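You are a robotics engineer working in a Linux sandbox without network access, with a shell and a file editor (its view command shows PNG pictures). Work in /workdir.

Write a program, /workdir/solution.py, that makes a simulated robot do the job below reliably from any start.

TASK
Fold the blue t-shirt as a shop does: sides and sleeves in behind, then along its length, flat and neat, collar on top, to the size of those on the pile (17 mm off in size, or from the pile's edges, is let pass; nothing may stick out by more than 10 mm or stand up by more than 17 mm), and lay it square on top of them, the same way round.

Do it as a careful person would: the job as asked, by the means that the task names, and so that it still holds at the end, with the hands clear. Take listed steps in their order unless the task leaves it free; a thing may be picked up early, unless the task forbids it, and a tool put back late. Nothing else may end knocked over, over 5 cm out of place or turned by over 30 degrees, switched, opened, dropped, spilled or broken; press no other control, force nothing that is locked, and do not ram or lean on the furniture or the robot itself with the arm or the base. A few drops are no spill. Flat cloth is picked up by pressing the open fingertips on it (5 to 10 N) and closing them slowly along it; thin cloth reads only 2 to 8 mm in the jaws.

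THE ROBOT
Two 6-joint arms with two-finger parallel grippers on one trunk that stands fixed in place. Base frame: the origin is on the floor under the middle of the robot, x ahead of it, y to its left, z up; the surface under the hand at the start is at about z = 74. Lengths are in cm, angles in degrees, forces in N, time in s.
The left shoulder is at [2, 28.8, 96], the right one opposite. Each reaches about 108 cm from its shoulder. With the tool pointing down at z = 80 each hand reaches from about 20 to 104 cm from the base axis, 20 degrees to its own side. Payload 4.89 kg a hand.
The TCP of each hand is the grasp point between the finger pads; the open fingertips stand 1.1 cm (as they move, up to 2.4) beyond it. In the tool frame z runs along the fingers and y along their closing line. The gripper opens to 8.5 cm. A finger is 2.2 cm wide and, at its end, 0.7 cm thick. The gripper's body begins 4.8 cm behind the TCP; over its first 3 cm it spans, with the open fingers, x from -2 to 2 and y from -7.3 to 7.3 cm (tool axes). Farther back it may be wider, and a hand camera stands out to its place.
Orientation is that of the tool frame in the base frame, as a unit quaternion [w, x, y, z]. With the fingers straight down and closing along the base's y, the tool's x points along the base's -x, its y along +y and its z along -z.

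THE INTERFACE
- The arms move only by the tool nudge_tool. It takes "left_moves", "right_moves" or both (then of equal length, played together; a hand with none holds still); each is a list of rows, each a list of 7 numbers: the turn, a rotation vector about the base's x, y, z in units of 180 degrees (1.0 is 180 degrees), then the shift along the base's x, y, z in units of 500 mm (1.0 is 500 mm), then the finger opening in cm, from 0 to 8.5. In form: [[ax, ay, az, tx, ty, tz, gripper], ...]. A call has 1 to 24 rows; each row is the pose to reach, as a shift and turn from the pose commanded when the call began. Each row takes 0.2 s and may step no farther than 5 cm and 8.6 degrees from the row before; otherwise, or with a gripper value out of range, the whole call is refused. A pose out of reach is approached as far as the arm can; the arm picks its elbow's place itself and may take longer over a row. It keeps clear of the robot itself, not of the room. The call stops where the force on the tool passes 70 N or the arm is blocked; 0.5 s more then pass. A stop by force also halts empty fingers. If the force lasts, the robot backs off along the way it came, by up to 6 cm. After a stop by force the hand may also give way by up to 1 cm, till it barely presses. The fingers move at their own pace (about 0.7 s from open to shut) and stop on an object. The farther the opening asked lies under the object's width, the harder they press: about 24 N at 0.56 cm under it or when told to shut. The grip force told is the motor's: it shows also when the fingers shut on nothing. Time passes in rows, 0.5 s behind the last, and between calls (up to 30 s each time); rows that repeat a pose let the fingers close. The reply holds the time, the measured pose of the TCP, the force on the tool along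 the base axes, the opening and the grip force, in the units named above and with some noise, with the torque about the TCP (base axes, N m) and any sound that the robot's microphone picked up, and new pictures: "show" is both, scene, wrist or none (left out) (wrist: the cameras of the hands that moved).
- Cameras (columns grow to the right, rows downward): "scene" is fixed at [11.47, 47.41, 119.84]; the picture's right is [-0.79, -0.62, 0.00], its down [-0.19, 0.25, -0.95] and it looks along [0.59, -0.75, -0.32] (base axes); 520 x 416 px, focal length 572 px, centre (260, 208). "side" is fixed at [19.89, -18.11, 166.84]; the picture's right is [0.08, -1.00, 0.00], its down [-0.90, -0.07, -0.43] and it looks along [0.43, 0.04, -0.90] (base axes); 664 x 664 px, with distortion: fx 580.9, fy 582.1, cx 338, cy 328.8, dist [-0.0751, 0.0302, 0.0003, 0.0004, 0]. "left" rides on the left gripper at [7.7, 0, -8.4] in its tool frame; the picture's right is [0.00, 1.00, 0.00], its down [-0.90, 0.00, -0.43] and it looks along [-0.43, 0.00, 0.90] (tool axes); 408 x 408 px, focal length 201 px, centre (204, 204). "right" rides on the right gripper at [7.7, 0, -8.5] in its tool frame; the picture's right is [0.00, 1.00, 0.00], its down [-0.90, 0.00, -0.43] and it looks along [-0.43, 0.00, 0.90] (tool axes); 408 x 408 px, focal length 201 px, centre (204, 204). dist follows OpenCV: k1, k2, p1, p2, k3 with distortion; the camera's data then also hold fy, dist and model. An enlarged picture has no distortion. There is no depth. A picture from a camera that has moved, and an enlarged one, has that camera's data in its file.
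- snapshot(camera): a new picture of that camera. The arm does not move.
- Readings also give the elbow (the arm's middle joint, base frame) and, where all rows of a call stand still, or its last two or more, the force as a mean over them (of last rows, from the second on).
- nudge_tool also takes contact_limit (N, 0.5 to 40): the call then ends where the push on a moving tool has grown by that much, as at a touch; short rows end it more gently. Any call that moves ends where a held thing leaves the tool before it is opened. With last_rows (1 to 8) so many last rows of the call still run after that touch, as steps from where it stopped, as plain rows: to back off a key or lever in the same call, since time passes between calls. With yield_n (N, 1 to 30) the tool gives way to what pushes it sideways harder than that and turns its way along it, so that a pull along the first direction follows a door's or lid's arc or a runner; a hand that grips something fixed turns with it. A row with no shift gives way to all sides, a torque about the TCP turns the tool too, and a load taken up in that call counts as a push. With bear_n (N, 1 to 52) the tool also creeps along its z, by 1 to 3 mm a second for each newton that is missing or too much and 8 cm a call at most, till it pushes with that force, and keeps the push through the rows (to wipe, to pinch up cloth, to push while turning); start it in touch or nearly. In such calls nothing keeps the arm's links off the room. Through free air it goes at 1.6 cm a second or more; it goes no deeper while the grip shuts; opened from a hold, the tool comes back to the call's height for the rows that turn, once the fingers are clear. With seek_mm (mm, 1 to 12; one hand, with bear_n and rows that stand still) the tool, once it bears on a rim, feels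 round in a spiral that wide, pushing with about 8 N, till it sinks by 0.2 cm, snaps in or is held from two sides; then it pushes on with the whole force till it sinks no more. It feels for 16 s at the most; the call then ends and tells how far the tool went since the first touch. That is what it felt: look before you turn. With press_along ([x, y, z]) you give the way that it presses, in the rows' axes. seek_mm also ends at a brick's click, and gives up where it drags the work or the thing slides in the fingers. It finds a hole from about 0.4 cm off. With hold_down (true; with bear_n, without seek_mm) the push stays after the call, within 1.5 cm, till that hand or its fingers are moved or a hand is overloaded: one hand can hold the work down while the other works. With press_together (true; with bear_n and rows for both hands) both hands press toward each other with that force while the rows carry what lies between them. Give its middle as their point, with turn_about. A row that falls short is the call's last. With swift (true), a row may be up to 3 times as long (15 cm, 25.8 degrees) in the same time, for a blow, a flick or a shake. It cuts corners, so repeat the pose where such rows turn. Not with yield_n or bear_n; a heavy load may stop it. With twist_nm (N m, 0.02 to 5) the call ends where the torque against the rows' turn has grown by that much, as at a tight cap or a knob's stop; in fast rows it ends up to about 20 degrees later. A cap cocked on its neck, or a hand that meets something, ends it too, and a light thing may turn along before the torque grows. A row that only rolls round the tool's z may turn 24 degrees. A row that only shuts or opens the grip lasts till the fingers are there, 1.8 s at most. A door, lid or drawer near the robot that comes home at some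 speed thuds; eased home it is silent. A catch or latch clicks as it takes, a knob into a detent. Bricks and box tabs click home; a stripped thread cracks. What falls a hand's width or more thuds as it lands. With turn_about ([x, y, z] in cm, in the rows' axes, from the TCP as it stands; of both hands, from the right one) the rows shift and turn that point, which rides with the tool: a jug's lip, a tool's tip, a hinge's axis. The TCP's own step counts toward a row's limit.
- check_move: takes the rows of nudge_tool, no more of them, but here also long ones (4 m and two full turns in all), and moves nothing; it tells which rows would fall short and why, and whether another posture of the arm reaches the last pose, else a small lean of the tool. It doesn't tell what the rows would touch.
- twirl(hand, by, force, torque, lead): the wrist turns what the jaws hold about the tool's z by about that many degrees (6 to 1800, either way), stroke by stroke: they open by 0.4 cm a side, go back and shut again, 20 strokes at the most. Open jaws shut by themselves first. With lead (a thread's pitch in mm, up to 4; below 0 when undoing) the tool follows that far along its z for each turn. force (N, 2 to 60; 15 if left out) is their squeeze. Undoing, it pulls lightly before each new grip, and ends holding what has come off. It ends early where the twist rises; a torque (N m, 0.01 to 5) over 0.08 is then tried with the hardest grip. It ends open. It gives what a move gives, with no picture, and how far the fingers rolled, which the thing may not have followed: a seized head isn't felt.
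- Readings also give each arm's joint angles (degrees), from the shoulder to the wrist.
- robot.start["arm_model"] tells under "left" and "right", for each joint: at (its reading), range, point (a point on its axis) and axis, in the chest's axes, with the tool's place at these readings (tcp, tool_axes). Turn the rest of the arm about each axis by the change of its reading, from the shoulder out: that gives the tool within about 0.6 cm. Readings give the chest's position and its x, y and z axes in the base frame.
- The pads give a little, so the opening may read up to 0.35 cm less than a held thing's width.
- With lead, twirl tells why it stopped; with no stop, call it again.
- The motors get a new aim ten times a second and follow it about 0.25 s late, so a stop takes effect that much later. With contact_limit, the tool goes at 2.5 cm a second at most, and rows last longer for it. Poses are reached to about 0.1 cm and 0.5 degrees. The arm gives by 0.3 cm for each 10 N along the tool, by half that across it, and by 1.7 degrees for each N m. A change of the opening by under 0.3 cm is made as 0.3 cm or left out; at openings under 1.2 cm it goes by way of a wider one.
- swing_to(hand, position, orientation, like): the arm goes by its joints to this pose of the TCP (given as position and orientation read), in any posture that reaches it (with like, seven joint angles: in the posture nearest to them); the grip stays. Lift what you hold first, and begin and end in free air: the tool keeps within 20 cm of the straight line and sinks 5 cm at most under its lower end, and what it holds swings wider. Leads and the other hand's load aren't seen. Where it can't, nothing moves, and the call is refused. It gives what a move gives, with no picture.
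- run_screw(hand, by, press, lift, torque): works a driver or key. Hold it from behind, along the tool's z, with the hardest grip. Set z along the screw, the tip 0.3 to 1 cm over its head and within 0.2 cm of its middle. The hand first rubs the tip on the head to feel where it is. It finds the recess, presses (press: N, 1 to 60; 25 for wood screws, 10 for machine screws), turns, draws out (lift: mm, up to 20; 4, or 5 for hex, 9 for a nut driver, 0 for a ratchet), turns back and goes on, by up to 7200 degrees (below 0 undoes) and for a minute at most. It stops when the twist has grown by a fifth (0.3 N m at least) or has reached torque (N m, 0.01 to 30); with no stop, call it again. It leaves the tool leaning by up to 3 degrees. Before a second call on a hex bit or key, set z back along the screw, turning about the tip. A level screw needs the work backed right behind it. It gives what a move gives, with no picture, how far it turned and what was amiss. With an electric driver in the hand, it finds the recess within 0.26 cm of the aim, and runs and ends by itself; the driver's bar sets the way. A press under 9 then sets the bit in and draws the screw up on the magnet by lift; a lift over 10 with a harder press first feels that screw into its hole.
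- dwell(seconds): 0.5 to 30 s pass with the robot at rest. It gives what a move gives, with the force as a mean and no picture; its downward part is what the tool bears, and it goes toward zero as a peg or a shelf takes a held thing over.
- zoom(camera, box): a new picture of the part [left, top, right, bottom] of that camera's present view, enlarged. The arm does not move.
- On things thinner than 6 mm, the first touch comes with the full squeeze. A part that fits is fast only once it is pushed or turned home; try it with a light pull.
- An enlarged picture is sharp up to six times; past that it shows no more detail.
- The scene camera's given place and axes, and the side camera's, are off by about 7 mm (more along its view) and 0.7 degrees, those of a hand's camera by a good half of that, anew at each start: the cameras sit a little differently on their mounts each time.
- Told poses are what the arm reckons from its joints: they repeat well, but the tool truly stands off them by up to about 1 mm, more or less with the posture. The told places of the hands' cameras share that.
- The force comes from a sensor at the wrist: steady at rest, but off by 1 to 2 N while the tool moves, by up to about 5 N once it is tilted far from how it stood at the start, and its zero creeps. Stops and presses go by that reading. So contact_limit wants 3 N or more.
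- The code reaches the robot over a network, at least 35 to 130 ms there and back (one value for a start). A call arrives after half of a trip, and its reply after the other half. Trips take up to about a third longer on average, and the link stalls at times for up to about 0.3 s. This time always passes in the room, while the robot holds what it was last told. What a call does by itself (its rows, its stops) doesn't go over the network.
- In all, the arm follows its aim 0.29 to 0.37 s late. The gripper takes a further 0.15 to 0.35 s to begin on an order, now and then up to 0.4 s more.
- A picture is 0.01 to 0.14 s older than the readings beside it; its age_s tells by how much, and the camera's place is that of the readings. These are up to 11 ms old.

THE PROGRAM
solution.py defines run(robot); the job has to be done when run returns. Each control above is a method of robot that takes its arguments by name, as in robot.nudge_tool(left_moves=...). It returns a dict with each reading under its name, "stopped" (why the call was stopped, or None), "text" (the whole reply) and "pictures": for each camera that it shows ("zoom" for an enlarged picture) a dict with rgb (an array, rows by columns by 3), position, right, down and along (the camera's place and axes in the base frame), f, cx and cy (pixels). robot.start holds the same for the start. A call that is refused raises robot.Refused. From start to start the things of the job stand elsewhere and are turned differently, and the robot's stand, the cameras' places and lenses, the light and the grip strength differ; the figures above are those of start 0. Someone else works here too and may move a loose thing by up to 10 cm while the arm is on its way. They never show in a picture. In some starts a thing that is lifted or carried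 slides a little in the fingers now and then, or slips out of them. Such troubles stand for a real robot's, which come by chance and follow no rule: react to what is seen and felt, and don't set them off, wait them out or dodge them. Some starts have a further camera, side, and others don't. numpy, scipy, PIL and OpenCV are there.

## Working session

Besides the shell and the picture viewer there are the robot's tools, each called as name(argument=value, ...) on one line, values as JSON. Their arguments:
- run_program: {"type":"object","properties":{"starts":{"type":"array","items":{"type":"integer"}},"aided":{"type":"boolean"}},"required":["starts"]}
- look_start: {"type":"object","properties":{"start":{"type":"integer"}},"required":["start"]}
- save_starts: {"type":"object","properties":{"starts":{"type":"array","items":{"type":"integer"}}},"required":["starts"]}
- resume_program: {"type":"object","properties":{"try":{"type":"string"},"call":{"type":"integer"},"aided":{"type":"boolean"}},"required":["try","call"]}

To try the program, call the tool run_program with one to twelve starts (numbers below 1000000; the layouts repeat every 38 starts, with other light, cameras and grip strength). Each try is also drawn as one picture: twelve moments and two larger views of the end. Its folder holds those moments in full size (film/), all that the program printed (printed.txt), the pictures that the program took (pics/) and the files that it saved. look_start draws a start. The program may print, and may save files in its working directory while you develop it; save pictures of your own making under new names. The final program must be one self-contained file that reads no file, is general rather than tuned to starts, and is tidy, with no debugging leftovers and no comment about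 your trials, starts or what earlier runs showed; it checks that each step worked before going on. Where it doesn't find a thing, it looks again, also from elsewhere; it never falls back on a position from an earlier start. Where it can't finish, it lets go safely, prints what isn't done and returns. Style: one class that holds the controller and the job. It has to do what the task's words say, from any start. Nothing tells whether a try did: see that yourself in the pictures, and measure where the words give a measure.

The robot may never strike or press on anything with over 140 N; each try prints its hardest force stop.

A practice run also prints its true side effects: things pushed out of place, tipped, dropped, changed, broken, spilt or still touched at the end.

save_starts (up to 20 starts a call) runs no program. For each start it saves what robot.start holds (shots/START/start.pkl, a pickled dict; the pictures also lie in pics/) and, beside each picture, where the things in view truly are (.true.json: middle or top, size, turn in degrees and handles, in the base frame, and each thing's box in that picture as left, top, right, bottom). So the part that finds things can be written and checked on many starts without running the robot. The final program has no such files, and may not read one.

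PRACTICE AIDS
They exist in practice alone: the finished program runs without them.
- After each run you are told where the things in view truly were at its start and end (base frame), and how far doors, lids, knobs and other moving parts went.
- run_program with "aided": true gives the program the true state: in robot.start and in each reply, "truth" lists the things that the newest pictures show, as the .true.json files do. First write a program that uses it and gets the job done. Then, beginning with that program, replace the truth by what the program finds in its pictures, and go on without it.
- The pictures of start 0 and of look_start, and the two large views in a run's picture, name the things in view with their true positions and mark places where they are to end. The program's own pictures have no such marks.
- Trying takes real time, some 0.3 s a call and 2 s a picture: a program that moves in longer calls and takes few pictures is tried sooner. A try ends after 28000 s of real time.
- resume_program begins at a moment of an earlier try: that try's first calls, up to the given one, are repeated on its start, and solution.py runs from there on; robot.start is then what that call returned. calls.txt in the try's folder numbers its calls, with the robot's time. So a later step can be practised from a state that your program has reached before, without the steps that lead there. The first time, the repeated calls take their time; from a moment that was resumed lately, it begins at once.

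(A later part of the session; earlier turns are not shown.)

run_program(starts=[211,213,218,205,196,198,199,204,192,207,208,209], aided=true)

```text
start 211: the program ran to its end; ended at 375 s after 169 calls; force stops 2, the hardest at 70 N; side effects: none; picture: runs/027_start211/film.png
truly, at the start (base frame, cm): blue t-shirt middle [65.0, -35.5, 76.6], its own corners (two of the hem, then the upper outer ends) [[66.9, -35.5, 74.1], [61.6, -31.4, 74.1], [58.2, -28.8, 74.5], [73.8, -39.9, 74.1]], the middle of its top edge [60.7, -24.8, 74.1], 24% lying open; folded yellow t-shirt middle [58.1, -71.7, 77.1], turned -114.0 degrees; worn drive wheel middle [50.5, 0.0, 74.8], turned -90.0 degrees; folded grey t-shirt middle [59.0, -71.3, 75.0], turned -117.0 degrees; new drive wheel middle [54.5, 7.0, 74.8], turned -90.0 degrees; scrap tray middle [67.5, 4.0, 75.1], turned -94.0 degrees
truly, at the end (base frame, cm): blue t-shirt middle [66.6, -25.5, 74.3], its own corners (two of the hem, then the upper outer ends) [[88.1, -9.3, 75.7], [89.2, -39.8, 75.1], [55.5, -41.6, 76.1], [54.5, -3.2, 75.4]], the middle of its top edge [46.7, -27.2, 74.2], 95% lying open; new drive wheel middle [54.5, 7.0, 74.8], turned -90.0 degrees; worn drive wheel middle [50.5, 0.0, 74.8], turned -90.0 degrees; scrap tray middle [67.5, 4.0, 75.1], turned -94.0 degrees
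Not done: given up.

start 213: the program ran to its end; ended at 325 s after 131 calls; force stops 0; side effects: none; picture: runs/027_start213/film.png
truly, at the start (base frame, cm): blue t-shirt middle [75.7, -2.8, 76.6], its own corners (two of the hem, then the upper outer ends) [[77.4, -3.7, 74.1], [74.8, 2.5, 74.1], [73.1, 6.3, 74.5], [81.3, -10.9, 74.1]], the middle of its top edge [77.2, 8.6, 74.1], 24% lying open; worn drive wheel middle [60.5, 40.0, 74.8], turned -90.0 degrees; new drive wheel middle [64.5, 47.0, 74.8], turned -90.0 degrees; folded yellow t-shirt middle [78.0, -35.7, 77.1], turned -112.0 degrees; scrap tray middle [77.5, 44.0, 75.1], turned -94.0 degrees; folded grey t-shirt middle [78.9, -35.3, 75.0], turned -115.0 degrees
truly, at the end (base frame, cm): blue t-shirt middle [76.1, -35.5, 79.5], its own corners (two of the hem, then the upper outer ends) [[86.0, -33.6, 78.4], [82.7, -41.4, 78.3], [82.8, -35.0, 80.0], [77.7, -42.5, 80.3]], the middle of its top edge [87.2, -38.3, 78.3], 26% lying open; folded yellow t-shirt middle [77.0, -35.0, 77.1], turned -103.0 degrees; folded grey t-shirt middle [76.5, -35.0, 75.0], turned -105.0 degrees
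The shirt lies folded on the pile.

start 218: the program ran to its end; ended at 269 s after 112 calls; force stops 0; side effects: none; picture: runs/027_start218/film.png
truly, at the start (base frame, cm): blue t-shirt middle [71.8, -6.9, 76.6], its own corners (two of the hem, then the upper outer ends) [[73.7, -7.3, 74.1], [69.6, -2.0, 74.1], [67.0, 1.3, 74.5], [79.3, -13.4, 74.1]], the middle of its top edge [70.4, 4.5, 74.1], 24% lying open; folded yellow t-shirt middle [77.0, -39.2, 77.1], turned -111.0 degrees; folded grey t-shirt middle [77.9, -38.8, 75.0], turned -114.0 degrees; worn drive wheel middle [55.5, 35.0, 74.8], turned -90.0 degrees; new drive wheel middle [59.5, 42.0, 74.8], turned -90.0 degrees; scrap tray middle [72.5, 39.0, 75.1], turned -94.0 degrees
truly, at the end (base frame, cm): blue t-shirt middle [75.4, -38.2, 79.3], its own corners (two of the hem, then the upper outer ends) [[83.8, -34.4, 78.7], [82.3, -44.9, 78.5], [81.6, -40.4, 78.4], [77.5, -43.0, 79.1]], the middle of its top edge [86.9, -40.9, 78.3], 29% lying open; folded yellow t-shirt middle [76.7, -37.8, 77.1], turned -103.0 degrees; folded grey t-shirt middle [75.8, -38.1, 75.0], turned -105.0 degrees
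The shirt lies folded on the pile.

start 205: the program ran to its end; ended at 575 s after 220 calls; force stops 0; side effects: none; picture: runs/027_start205/film.png
truly, at the start (base frame, cm): blue t-shirt middle [46.3, -2.2, 76.6], its own corners (two of the hem, then the upper outer ends) [[47.7, -3.5, 74.1], [46.8, 3.2, 74.1], [46.2, 7.3, 74.5], [49.5, -11.5, 74.1]], the middle of its top edge [50.8, 8.4, 74.1], 24% lying open; scrap tray middle [47.5, 44.0, 75.1], turned -94.0 degrees; folded yellow t-shirt middle [37.2, -33.1, 77.1], turned -69.0 degrees; folded grey t-shirt middle [38.0, -32.2, 75.0], turned -72.0 degrees; worn drive wheel middle [30.5, 40.0, 74.8], turned -90.0 degrees; new drive wheel middle [34.5, 47.0, 74.8], turned -90.0 degrees; extruder leaflet middle [67.9, 60.0, 87.3], turned -90.0 degrees
truly, at the end (base frame, cm): blue t-shirt middle [34.6, -34.3, 79.3], its own corners (two of the hem, then the upper outer ends) [[40.9, -28.9, 78.6], [42.2, -32.7, 79.3], [36.1, -27.8, 79.7], [40.8, -34.7, 79.8]], the middle of its top edge [45.6, -29.9, 78.3], 27% lying open; folded yellow t-shirt middle [37.2, -33.1, 77.1], turned -69.0 degrees; folded grey t-shirt middle [38.0, -32.2, 75.0], turned -72.0 degrees
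Not done: given up.

start 196: the program ran to its end; ended at 275 s after 111 calls; force stops 0; side effects: none; picture: runs/027_start196/film.png
truly, at the start (base frame, cm): blue t-shirt middle [48.7, -19.6, 76.6], its own corners (two of the hem, then the upper outer ends) [[50.6, -19.8, 74.1], [45.9, -15.0, 74.1], [42.8, -12.1, 74.5], [57.0, -25.0, 74.1]], the middle of its top edge [45.8, -8.4, 74.1], 24% lying open; folded yellow t-shirt middle [39.2, -47.7, 77.1], turned -94.0 degrees; folded grey t-shirt middle [40.2, -47.8, 75.0], turned -97.0 degrees; scrap tray middle [47.5, 24.0, 75.1], turned -94.0 degrees; worn drive wheel middle [30.5, 20.0, 74.8], turned -90.0 degrees
truly, at the end (base frame, cm): blue t-shirt middle [37.0, -47.5, 79.4], its own corners (two of the hem, then the upper outer ends) [[44.1, -42.7, 78.4], [42.1, -53.0, 78.3], [43.3, -42.9, 80.0], [41.5, -51.9, 79.0]], the middle of its top edge [49.9, -50.2, 78.3], 29% lying open; folded yellow t-shirt middle [39.2, -47.7, 77.1], turned -94.0 degrees; folded grey t-shirt middle [40.2, -47.8, 75.0], turned -97.0 degrees; worn drive wheel middle [30.5, 20.0, 74.8], turned -90.0 degrees; scrap tray middle [47.5, 24.0, 75.1], turned -94.0 degrees; new drive wheel middle [34.5, 27.0, 74.8], turned -90.0 degrees
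The shirt lies folded on the pile.

start 198: the program ran to its end; ended at 208 s after 88 calls; force stops 0; side effects: none; picture: runs/027_start198/film.png
truly, at the start (base frame, cm): blue t-shirt middle [53.1, 9.3, 76.6], its own corners (two of the hem, then the upper outer ends) [[54.9, 9.0, 74.1], [50.6, 14.1, 74.1], [47.9, 17.3, 74.5], [60.8, 3.2, 74.1]], the middle of its top edge [51.1, 20.7, 74.1], 24% lying open; folded yellow t-shirt middle [44.8, -30.7, 77.1], turned -116.0 degrees; folded grey t-shirt middle [45.7, -30.3, 75.0], turned -119.0 degrees; scrap tray middle [52.5, 44.0, 75.1], turned -94.0 degrees; extruder leaflet middle [72.9, 60.0, 87.3], turned -90.0 degrees; new drive wheel middle [39.5, 47.0, 74.8], turned -90.0 degrees; worn drive wheel middle [35.5, 40.0, 74.8], turned -90.0 degrees
truly, at the end (base frame, cm): blue t-shirt middle [43.2, -30.5, 79.4], its own corners (two of the hem, then the upper outer ends) [[54.7, -29.6, 78.8], [48.2, -37.6, 78.7], [49.7, -28.0, 79.8], [41.9, -35.9, 79.8]], the middle of its top edge [53.1, -36.7, 78.3], 27% lying open; folded yellow t-shirt middle [44.8, -30.7, 77.1], turned -116.0 degrees; folded grey t-shirt middle [45.7, -30.3, 75.0], turned -119.0 degrees
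The shirt lies folded on the pile.

start 199: the program ran to its end; ended at 294 s after 110 calls; force stops 0; side effects: none; picture: runs/027_start199/film.png
truly, at the start (base frame, cm): blue t-shirt middle [78.4, -12.8, 76.6], its own corners (two of the hem, then the upper outer ends) [[80.0, -13.8, 74.1], [77.8, -7.5, 74.1], [76.3, -3.6, 74.5], [83.5, -21.3, 74.1]], the middle of its top edge [80.5, -1.5, 74.1], 24% lying open; worn drive wheel middle [60.5, 30.0, 74.8], turned -90.0 degrees; folded yellow t-shirt middle [74.0, -38.9, 77.1], turned -73.0 degrees; new drive wheel middle [64.5, 37.0, 74.8], turned -90.0 degrees; folded grey t-shirt middle [74.9, -37.8, 75.0], turned -75.0 degrees; scrap tray middle [77.5, 34.0, 75.1], turned -94.0 degrees
truly, at the end (base frame, cm): blue t-shirt middle [72.8, -39.3, 79.5], its own corners (two of the hem, then the upper outer ends) [[79.0, -33.3, 78.3], [79.2, -38.6, 78.6], [77.0, -34.9, 80.7], [77.5, -45.1, 79.2]], the middle of its top edge [84.7, -36.4, 78.3], 28% lying open; folded yellow t-shirt middle [74.0, -38.9, 77.1], turned -73.0 degrees; folded grey t-shirt middle [74.9, -37.8, 75.0], turned -75.0 degrees; worn drive wheel middle [60.5, 30.0, 74.8], turned -90.0 degrees
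The shirt lies folded on the pile.

start 204: the program ran to its end; ended at 235 s after 88 calls; force stops 0; side effects: none; picture: runs/027_start204/film.png
truly, at the start (base frame, cm): blue t-shirt middle [59.8, -10.5, 76.6], its own corners (two of the hem, then the upper outer ends) [[61.2, -11.7, 74.1], [60.1, -5.1, 74.1], [59.4, -1.0, 74.5], [63.2, -19.7, 74.1]], the middle of its top edge [63.9, 0.3, 74.1], 24% lying open; folded yellow t-shirt middle [51.8, -51.2, 77.1], turned -111.0 degrees; folded grey t-shirt middle [52.7, -50.8, 75.0], turned -113.0 degrees; scrap tray middle [62.5, 29.0, 75.1], turned -94.0 degrees; worn drive wheel middle [45.5, 25.0, 74.8], turned -90.0 degrees; new drive wheel middle [49.5, 32.0, 74.8], turned -90.0 degrees
truly, at the end (base frame, cm): blue t-shirt middle [50.5, -51.1, 79.2], its own corners (two of the hem, then the upper outer ends) [[61.6, -44.9, 78.7], [55.9, -56.5, 78.7], [57.8, -51.1, 79.0], [55.2, -57.1, 79.2]], the middle of its top edge [61.6, -56.3, 78.3], 30% lying open; folded yellow t-shirt middle [51.8, -51.2, 77.1], turned -111.0 degrees; folded grey t-shirt middle [52.7, -50.9, 75.0], turned -113.0 degrees; worn drive wheel middle [45.5, 25.0, 74.8], turned -90.0 degrees; new drive wheel middle [49.5, 32.0, 74.8], turned -90.0 degrees; scrap tray middle [62.5, 29.0, 75.1], turned -94.0 degrees
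The shirt lies folded on the pile.

start 192: the program ran to its end; ended at 584 s after 222 calls; force stops 0; side effects: none; picture: runs/027_start192/film.png
truly, at the start (base frame, cm): blue t-shirt middle [49.7, -1.7, 76.6], its own corners (two of the hem, then the upper outer ends) [[51.6, -1.6, 74.1], [46.1, 2.2, 74.1], [42.6, 4.5, 74.5], [58.8, -5.6, 74.1]], the middle of its top edge [44.8, 8.7, 74.1], 24% lying open; folded yellow t-shirt middle [54.2, -45.6, 77.1], turned -88.0 degrees; folded grey t-shirt middle [55.2, -45.1, 75.0], turned -91.0 degrees; scrap tray middle [47.5, 39.0, 75.1], turned -94.0 degrees; extruder leaflet middle [67.8, 55.0, 87.3], turned -90.0 degrees; new drive wheel middle [34.5, 42.0, 74.8], turned -90.0 degrees; worn drive wheel middle [30.5, 35.0, 74.8], turned -90.0 degrees
truly, at the end (base frame, cm): blue t-shirt middle [52.8, -46.2, 79.3], its own corners (two of the hem, then the upper outer ends) [[59.4, -42.3, 78.5], [61.7, -50.3, 78.3], [57.4, -41.1, 80.0], [56.9, -46.3, 78.9]], the middle of its top edge [64.7, -46.9, 78.3], 29% lying open; folded yellow t-shirt middle [54.2, -45.6, 77.1], turned -88.0 degrees; folded grey t-shirt middle [55.2, -45.1, 75.0], turned -91.0 degrees
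The shirt lies folded on the pile.

start 207: the program ran to its end; ended at 534 s after 212 calls; force stops 0; side effects: none; picture: runs/027_start207/film.png
truly, at the start (base frame, cm): blue t-shirt middle [54.4, 1.3, 76.6], its own corners (two of the hem, then the upper outer ends) [[56.3, 1.5, 74.1], [50.9, 5.3, 74.1], [47.4, 7.7, 74.5], [63.5, -2.7, 74.1]], the middle of its top edge [49.7, 11.8, 74.1], 24% lying open; scrap tray middle [52.5, 39.0, 75.1], turned -94.0 degrees; folded yellow t-shirt middle [45.5, -46.1, 77.1], turned -104.0 degrees; worn drive wheel middle [35.5, 35.0, 74.8], turned -90.0 degrees; folded grey t-shirt middle [46.4, -46.1, 75.0], turned -107.0 degrees; new drive wheel middle [39.5, 42.0, 74.8], turned -90.0 degrees
truly, at the end (base frame, cm): blue t-shirt middle [43.7, -46.1, 79.4], its own corners (two of the hem, then the upper outer ends) [[50.8, -43.9, 78.9], [50.5, -51.4, 78.6], [50.6, -47.9, 79.7], [46.8, -47.7, 80.1]], the middle of its top edge [56.3, -49.6, 78.3], 30% lying open; folded yellow t-shirt middle [45.5, -46.0, 77.1], turned -104.0 degrees; folded grey t-shirt middle [46.4, -46.1, 75.0], turned -107.0 degrees
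The shirt lies folded on the pile.

start 208: the program ran to its end; ended at 534 s after 202 calls; force stops 0; side effects: ex worn tipped; ex worn was pushed out of place; picture: runs/027_start208/film.png
truly, at the start (base frame, cm): blue t-shirt middle [73.0, 2.4, 76.6], its own corners (two of the hem, then the upper outer ends) [[74.6, 1.4, 74.1], [72.3, 7.7, 74.1], [70.8, 11.7, 74.5], [78.2, -6.0, 74.1]], the middle of its top edge [75.0, 13.7, 74.1], 24% lying open; folded yellow t-shirt middle [69.1, -28.6, 77.1], turned -119.0 degrees; worn drive wheel middle [55.5, 35.0, 74.8], turned -90.0 degrees; new drive wheel middle [59.5, 42.0, 74.8], turned -90.0 degrees; folded grey t-shirt middle [70.0, -28.3, 75.0], turned -121.0 degrees; scrap tray middle [72.5, 39.0, 75.1], turned -94.0 degrees
truly, at the end (base frame, cm): blue t-shirt middle [67.5, -30.7, 79.3], its own corners (two of the hem, then the upper outer ends) [[77.6, -25.3, 77.0], [70.7, -38.6, 79.0], [74.2, -32.7, 79.0], [69.4, -36.0, 79.4]], the middle of its top edge [78.0, -37.4, 77.9], 31% lying open; folded yellow t-shirt middle [68.1, -31.0, 77.1], turned -121.0 degrees; folded grey t-shirt middle [69.8, -28.9, 75.0], turned -121.0 degrees
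Not done: given up.

start 209: the program ran to its end; ended at 288 s after 110 calls; force stops 0; side effects: none; picture: runs/027_start209/film.png
truly, at the start (base frame, cm): blue t-shirt middle [59.5, 5.4, 76.6], its own corners (two of the hem, then the upper outer ends) [[61.4, 5.5, 74.1], [56.1, 9.5, 74.1], [52.7, 12.0, 74.5], [68.4, 1.1, 74.1]], the middle of its top edge [55.1, 16.0, 74.1], 24% lying open; scrap tray middle [57.5, 44.0, 75.1], turned -94.0 degrees; extruder leaflet middle [77.8, 60.0, 87.3], turned -90.0 degrees; new drive wheel middle [44.5, 47.0, 74.8], turned -90.0 degrees; worn drive wheel middle [40.5, 40.0, 74.8], turned -90.0 degrees; folded yellow t-shirt middle [44.9, -25.0, 77.1], turned -81.0 degrees; folded grey t-shirt middle [46.0, -23.9, 75.0], turned -83.0 degrees
truly, at the end (base frame, cm): blue t-shirt middle [43.5, -25.9, 79.4], its own corners (two of the hem, then the upper outer ends) [[50.3, -20.6, 78.3], [51.0, -27.8, 78.5], [47.2, -20.5, 80.1], [47.2, -32.0, 79.3]], the middle of its top edge [56.4, -25.9, 78.3], 28% lying open; folded yellow t-shirt middle [44.9, -25.0, 77.1], turned -81.0 degrees; folded grey t-shirt middle [46.0, -23.9, 75.0], turned -83.0 degrees
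The shirt lies folded on the pile.
```

```bash
cd /workdir; cat > sm.sh <<'E'
#!/bin/bash
r=$1; shift
for s in "$@"; do echo == $s $((s%38)) $(grep -e "> relay" -e ATT runs/${r}_start$s/log.txt | awk '{printf "%s ", ($2=="relay")? $3"/"$6 : "|"}' | sed 's/\.0//g'); grep -h -e "> laid" -e "> ATT" -e "> package" -e "> side False" runs/${r}_start$s/log.txt | cut -c5-120 | awk '/^laid/{l=$0;next} /^ATT/{if(l)print l; l=""; if($3=="None")next} {print}' | tr -d '[],' ; grep -h '!' runs/${r}_start$s/log.txt | grep -v -e 'as much as was asked' -e "^    ! \['stops so far[^']*'\]$" | sed "s/'stops so far[^']*', //" | cut -c7-150 | head -${E:-2}; done
E
chmod +x sm.sh; ./sm.sh 027 211 213 218 205 196 198 199 204 192 207 208 209
```

```text
== 211 21 38/-90 42/-90 40/0 42/0 | 42/None 42/None 42/None |
side False 15.38 15.23 15.09 17.06 18.97 30.35 30.53 30.8 38.47 39.69
ATTEMPT 1.0 the sides and sleeves are not folded in neatly 244.8
side False 15.44 15.47 15.35 17.31 19.26 30.34 30.89 30.94 38.64 39.82
ATTEMPT 2.0 the sides and sleeves are not folded in neatly 374.7
['left hand out of reach, approached as far as the arm can: row 17 (row 17: joint 3 at its end (1 is at the shoulder); short by 0.7 cm and 2.0 d
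['left hand out of reach, approached as far as the arm can: row 7 (row 7: joint 3 at its end (1 is at the shoulder); short by 0.7 cm and 0.0 deg
== 213 23 38/90 42/0 40/0 42/0 |
package True 59.07 4.0 182.0 21.54 16.42
laid -0.83 u -0.14 -0.47 v -0.1 -0.32 -1.5 True
['stopped in row 3 (right hand): the held thing left the tool; the commanded pose is now the measured one']
== 218 28 38/90 42/0 |
package True 57.75 3.13 181.0 22.32 18.14
laid -0.31 u -0.1 -0.07 v -0.47 0.99 0.5 True
['stopped in row 3 (right hand): the held thing left the tool; the commanded pose is now the measured one']
== 205 15 38/90 42/0 | 38/90 38/90 42/0 40/0 42/0 40/0 42/0 |
package True 37.11 5.96 183.0 21.15 16.35
laid 0.13 u 1.41 -0.88 v -1.43 0.19 3.5 True
ATTEMPT 1.0 the shirt does not lie square on the pile 218.2
package True 37.66 6.95 180.5 21.44 16.93
laid 0.6 u 1.9 -1.79 v -0.71 -0.12 2.5 True
ATTEMPT 2.0 the shirt does not lie square on the pile 575.0
== 196 6 38/90 42/0 40/0 42/0 |
package True 37.21 -5.14 180.0 22.27 17.5
laid -0.29 u 1.01 0.04 v 0.3 0.19 0.5 True
== 198 8 38/90 42/0 |
package True 40.1 9.58 182.5 20.98 16.7
laid -0.66 u 0.33 -0.64 v 0.44 -0.39 -3.5 True
== 199 9 38/90 42/0 40/0 42/0 |
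package True 58.51 -0.2 184.5 21.58 16.03
laid -0.88 u -0.03 0.42 v -0.03 0.4 -4.0 True
== 204 14 38/90 42/0 |
package True 51.93 0.02 182.0 22.13 16.83
laid -0.28 u 0.72 -0.41 v 0.52 0.7 -3.5 True
== 192 2 38/90 42/0 40/0 42/0 | 38/90 38/90 42/90 40/0 42/0 |
package True 38.88 -1.52 182.0 21.76 16.82
laid -1.12 u -0.07 -0.18 v 0.01 -0.18 0.5 True
package True 38.91 0.58 180.5 21.12 17.51
laid 0.08 u 0.15 -1.38 v 0.7 -0.36 -1.5 True
['left hand out of reach, approached as far as the arm can: row 13 (row 13: the arm would meet the other arm; short by 0.8 cm and 1.0 degrees)']
== 207 17 38/90 42/0 40/0 42/0 | 38/90 42/0 40/0 42/0 |
package True 41.06 -2.8 187.5 21.65 16.87
laid -0.5 u 0.24 0.76 v 0.69 -0.08 0.5 True
package True 41.14 -1.5 182.5 21.46 17.22
laid -0.57 u 0.73 0.05 v 0.59 -0.05 -1.5 True
== 208 18 38/90 42/0 | 38/-90 42/0 40/0 42/0 |
package True 58.55 12.08 179.5 22.39 18.18
laid -0.34 u -0.19 0.41 v 0.96 0.09 -3.5 True
package True 58.69 12.83 183.0 22.34 19.61
laid 0.21 u 0.1 0.71 v 0.76 0.96 2.5 True
ATTEMPT 2.0 the shirt does not lie square on the pile 534.0
['right hand out of reach, approached as far as the arm can: row 4 (row 4: the arm would meet the other arm; short by 0.4 cm and 0.0 degrees)']
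['right hand out of reach, approached as far as the arm can: row 1 (row 1: the arm would meet the other arm; short by 1.7 cm and 2.0 degrees)']
== 209 19 38/90 42/0 40/0 42/0 |
package True 49.3 14.24 179.5 22.0 16.39
laid -0.36 u 0.59 0.37 v 0.51 -0.94 -5.5 True
```

```bash
cd /workdir && cat > sh.sh <<'E'
#!/bin/bash
# sh.sh run start pattern before after [nth]
grep -v "^    ! \['stops so far[^']*'\]$" runs/${1}_start$2/log.txt | grep -v -e "^    [TY]" -e "snap " | sed "s/'stops so far[^']*', //; s/nudg //; s/follow<//; s/, /,/g; s/ g[0-9]*//g" > /tmp/l.txt
n=$(grep -n -e "$3" /tmp/l.txt | sed -n "${6:-1}p" | cut -d: -f1); sed -n "$((n>$4?n-$4:1)),$((n+$5))p" /tmp/l.txt | cut -c1-${W:-150}
E
chmod +x sh.sh; ./sh.sh 027 211 "!.*reach" 3 4; echo; ./sh.sh 027 211 "> open" 0 22 2; echo;  ./sh.sh 027 213 "held thing" 4 3
```

```text
[66] travel t=162 |l [50.0,5.0,108.4] F1 w2.0 |r [63.2,-24.5,117.4] F1 w8.51
  > open 0.93 [88.11,-24.92] 179.71 1331.72
[68] travel t=166 |l [81.8,-35.4,85.6] F4 w3.37 |r [54.1,-41.9,87.0] F1 w3.48
    ! ['left hand out of reach,approached as far as the arm can: row 17 (row 17: joint 3 at its end (1 is at the shoulder); short by 0.7 cm and 2.0 de
[69] make_room t=168 |l [81.8,-31.8,89.2] F3 w3.37
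[70] make_room t=169 |r [54.1,-42.0,92.0] F1 w3.48
[71] travel t=171 |l [82.6,-34.6,86.3] F5 w3.37 |r [53.9,-42.3,88.1] F1 w3.48
    ! ['left hand out of reach,approached as far as the arm can: row 7 (row 7: joint 3 at its end (1 is at the shoulder); short by 0.7 cm and 0.0 degr

  > open 0.89 [88.13,-24.88] 179.71 1334.12
[111] travel t=250 |l [86.0,-10.5,86.1] F1 w3.43 |r [85.5,-38.2,85.8] F1 w3.56
[112]lide t=252 |l [86.0,-10.5,78.5] F28 w3.43 |r [85.3,-38.1,77.0] F1 w3.56
[113] pinch<relay t=258 |l [85.9,-10.0,79.0] F16 w0.0 |r [85.5,-38.1,76.6] F8 w0.48
[114] let_go t=261 |l [86.2,-10.6,79.4] F26 w2.0 |r [85.4,-38.1,76.6] F7 w2.09
[115]lide t=262 |l [86.4,-10.6,80.3] F3 w2.0 |r [85.5,-38.2,77.6] F0 w2.05
    ! ['stopped in row 3 (left hand): the force on the tool passed its limit at 70 N (the readings are from after the stop); the commanded pose is now
  > relay 42.0 0.98 26.78 None
[116] travel t=266 |l [49.9,6.4,108.5] F1 w2.0 |r [66.4,-22.6,117.4] F1 w8.51
  > open 0.8 [88.79,-24.87] -179.68 1333.76
[118] travel t=270 |l [86.4,-10.2,86.1] F1 w3.52 |r [85.8,-38.5,85.9] F0 w3.52
[119]lide t=272 |l [86.4,-10.5,78.6] F33 w3.52 |r [85.8,-38.6,76.9] F1 w3.52
[120] let_go t=274 |l [86.4,-10.5,78.5] F33 w4.51 |r [85.8,-38.5,76.9] F1 w4.51
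[121]lide t=277 |l [86.1,-10.8,86.2] F1 w4.51 |r [85.8,-38.6,85.9] F1 w4.51
  > relay 42.0 0.37 27.32 None
[122] travel t=280 |l [50.0,5.8,108.4] F1 w4.51 |r [67.0,-23.2,117.4] F1 w8.51
  > open 0.89 [88.82,-24.77] -179.24 1336.89
[124] travel t=284 |l [86.3,-10.5,86.1] F1 w3.67 |r [86.2,-38.3,85.8] F1 w3.48
[125]lide t=286 |l [86.2,-10.6,78.3] F27 w3.67 |r [86.1,-38.4,76.9] F1 w3.48
[126] pinch<relay t=290 |l [86.1,-10.4,78.9] F18 w0.0 |r [86.2,-38.4,76.7] F7 w0.35
[127] let_go t=291 |l [86.5,-10.5,79.3] F28 w2.0 |r [86.0,-38.4,76.6] F8 w1.91
[128]lide t=293 |l [86.2,-10.6,80.3] F4 w2.0 |r [86.1,-38.4,78.6] F2 w1.96
    ! ['stopped in row 3 (left hand): the force on the tool passed its limit at 70 N (the readings are from after the stop); the commanded pose is now

  > laid -0.83 u -0.38 -0.3 v 0.01 -0.41 0.0 True
[122] travel t=304 |r [54.7,-27.6,87.0] F1 w8.52
[123]lide t=308 |r [65.4,-29.9,76.4] F7 w8.69
[124]lide t=309 |r [62.7,-29.4,76.7] F1 w8.52
    ! ['stopped in row 3 (right hand): the held thing left the tool; the commanded pose is now the measured one']
[125] travel t=312 |r [80.0,-32.8,109.4] F1 w8.52
  > laid -0.35 u 0.51 -0.95 v -0.13 -0.19 0.5 True
[127] travel t=316 |r [80.7,-17.8,87.0] F1 w8.52
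```

```bash
cd /workdir && ./sh.sh 027 208 "ATTEMPT 1" 0 48 | grep -v let_go | cut -c1-125
```

```text
  > ATTEMPT 1.0 None 230.5
[93] travel t=232 |r [68.6,-30.2,117.5] F1 w8.53
[95] travel t=235 |r [78.5,-27.9,90.3] F0 w3.55
[96]lide t=236 |r [78.3,-27.9,81.5] F1 w3.55
[97] pinch<take_off_pile t=239 |r [78.3,-27.9,81.1] F6 w0.4
[98]lide t=242 |r [68.8,-30.0,123.8] F1 w0.35
[99]lide t=245 |l [50.0,38.8,108.5] F1 w2.95 |r [56.7,-2.1,124.2] F1 w0.35
[100]lide t=249 |l [50.0,38.8,108.4] F1 w2.95 |r [85.2,9.6,80.4] F1 w0.35
[102]lide t=253 |l [50.0,38.8,117.5] F0 w4.0 |r [85.1,9.6,89.4] F1 w1.95
[103] travel t=255 |l [50.1,38.8,108.4] F0 w3.95 |r [67.2,8.5,117.6] F0 w8.53
[105] travel t=261 |l [87.2,8.7,85.9] F1 w3.67 |r [58.3,5.3,85.8] F1 w3.52
[106]lide t=263 |l [87.3,8.7,76.8] F1 w3.48 |r [58.3,5.3,76.9] F1 w3.52
[107] pinch<relay t=269 |l [87.4,8.6,76.4] F9 w0.45 |r [58.4,5.4,76.6] F7 w0.35
[108]lide t=272 |l [85.1,11.1,100.0] F0 w0.4 |r [56.0,7.5,100.0] F1 w0.33
[109]lide t=273 |l [86.9,11.2,100.5] F1 w0.4 |r [54.2,7.4,100.5] F1 w0.33
[110]lide t=277 |l [83.1,28.1,117.4] F1 w0.4 |r [51.3,27.7,117.4] F1 w0.33
[111]lide t=282 |l [83.2,-10.4,77.8] F1 w0.4 |r [51.6,-10.4,77.8] F1 w0.33
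[113]lide t=285 |l [83.0,-12.8,86.6] F1 w2.0 |r [51.6,-13.1,86.8] F1 w2.0
  > relay 38.0 180.0 29.24 -90.0
[114] travel t=288 |l [58.8,25.6,102.9] F1 w2.0 |r [51.6,-13.0,87.4] F1 w2.0
[115] travel t=292 |l [50.0,39.6,108.5] F0 w2.0 |r [66.2,9.2,117.5] F1 w8.53
[117] travel t=294 |l [56.9,15.3,85.8] F1 w3.52 |r [80.7,2.6,85.8] F1 w3.55
[118]lide t=296 |l [57.1,15.4,76.8] F1 w3.52 |r [80.7,2.7,76.9] F1 w3.55
[119] pinch<relay t=298 |l [57.1,15.4,76.6] F7 w0.33 |r [80.7,2.6,76.8] F5 w0.45
[120]lide t=300 |l [54.5,11.8,100.2] F1 w0.33 |r [78.1,-0.8,100.1] F0 w0.45
[121]lide t=302 |l [53.0,12.7,100.4] F2 w0.33 |r [79.6,-1.6,100.5] F3 w0.45
    ! ["stopped in row 6 (right hand): the force on the tool changed by as much as was asked; the commanded pose now lies on 
[122]lide t=307 |l [36.3,25.6,121.3] F1 w0.28 |r [36.3,-3.4,121.2] F2 w0.4
[123]lide t=312 |l [86.0,25.6,77.7] F1 w0.28 |r [86.0,-3.4,77.8] F1 w0.4
[125]lide t=315 |l [88.6,25.6,86.8] F1 w2.0 |r [88.5,-3.4,86.8] F1 w2.0
  > relay 42.0 -60.47 26.83 0.0
[126] travel t=320 |l [50.0,40.1,108.4] F1 w2.0 |r [64.0,9.7,117.4] F0 w8.53
[128] travel t=324 |l [63.8,20.1,98.8] F1 w2.67 |r [50.0,-18.9,108.4] F1 w8.53
[129] travel t=328 |l [82.3,-6.4,85.8] F1 w3.52 |r [55.4,-3.1,85.8] F1 w3.48
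[130]lide t=329 |l [82.3,-6.5,76.9] F1 w3.52 |r [55.7,-3.1,77.0] F1 w3.48
[131] pinch<relay t=336 |l [82.4,-6.4,76.8] F7 w0.72 |r [55.7,-3.0,76.6] F8 w0.35
[132]lide t=338 |l [80.8,0.9,100.0] F0 w0.35 |r [53.9,4.3,100.1] F1 w0.35
[133]lide t=340 |l [82.9,0.6,100.5] F2 w0.35 |r [51.8,4.6,100.5] F2 w0.35
    ! ["stopped in row 7 (right hand): the force on the tool changed by as much as was asked; the commanded pose now lies on 
[134]lide t=347 |l [36.4,26.2,119.4] F1 w0.35 |r [36.3,-3.9,119.3] F1 w0.35
[135]lide t=351 |l [86.0,26.2,77.9] F1 w0.35 |r [86.0,-4.0,77.8] F2 w0.35
[137]lide t=354 |l [88.6,26.3,86.7] F0 w2.05 |r [88.5,-4.1,86.7] F0 w2.05
  > relay 40.0 97.66 27.0 0.0
[138] travel t=358 |l [50.0,40.0,108.5] F1 w2.05 |r [63.9,9.7,117.5] F1 w8.53
[140] travel t=362 |l [55.5,29.2,85.8] F1 w3.35 |r [50.3,1.9,85.9] F0 w3.52
```

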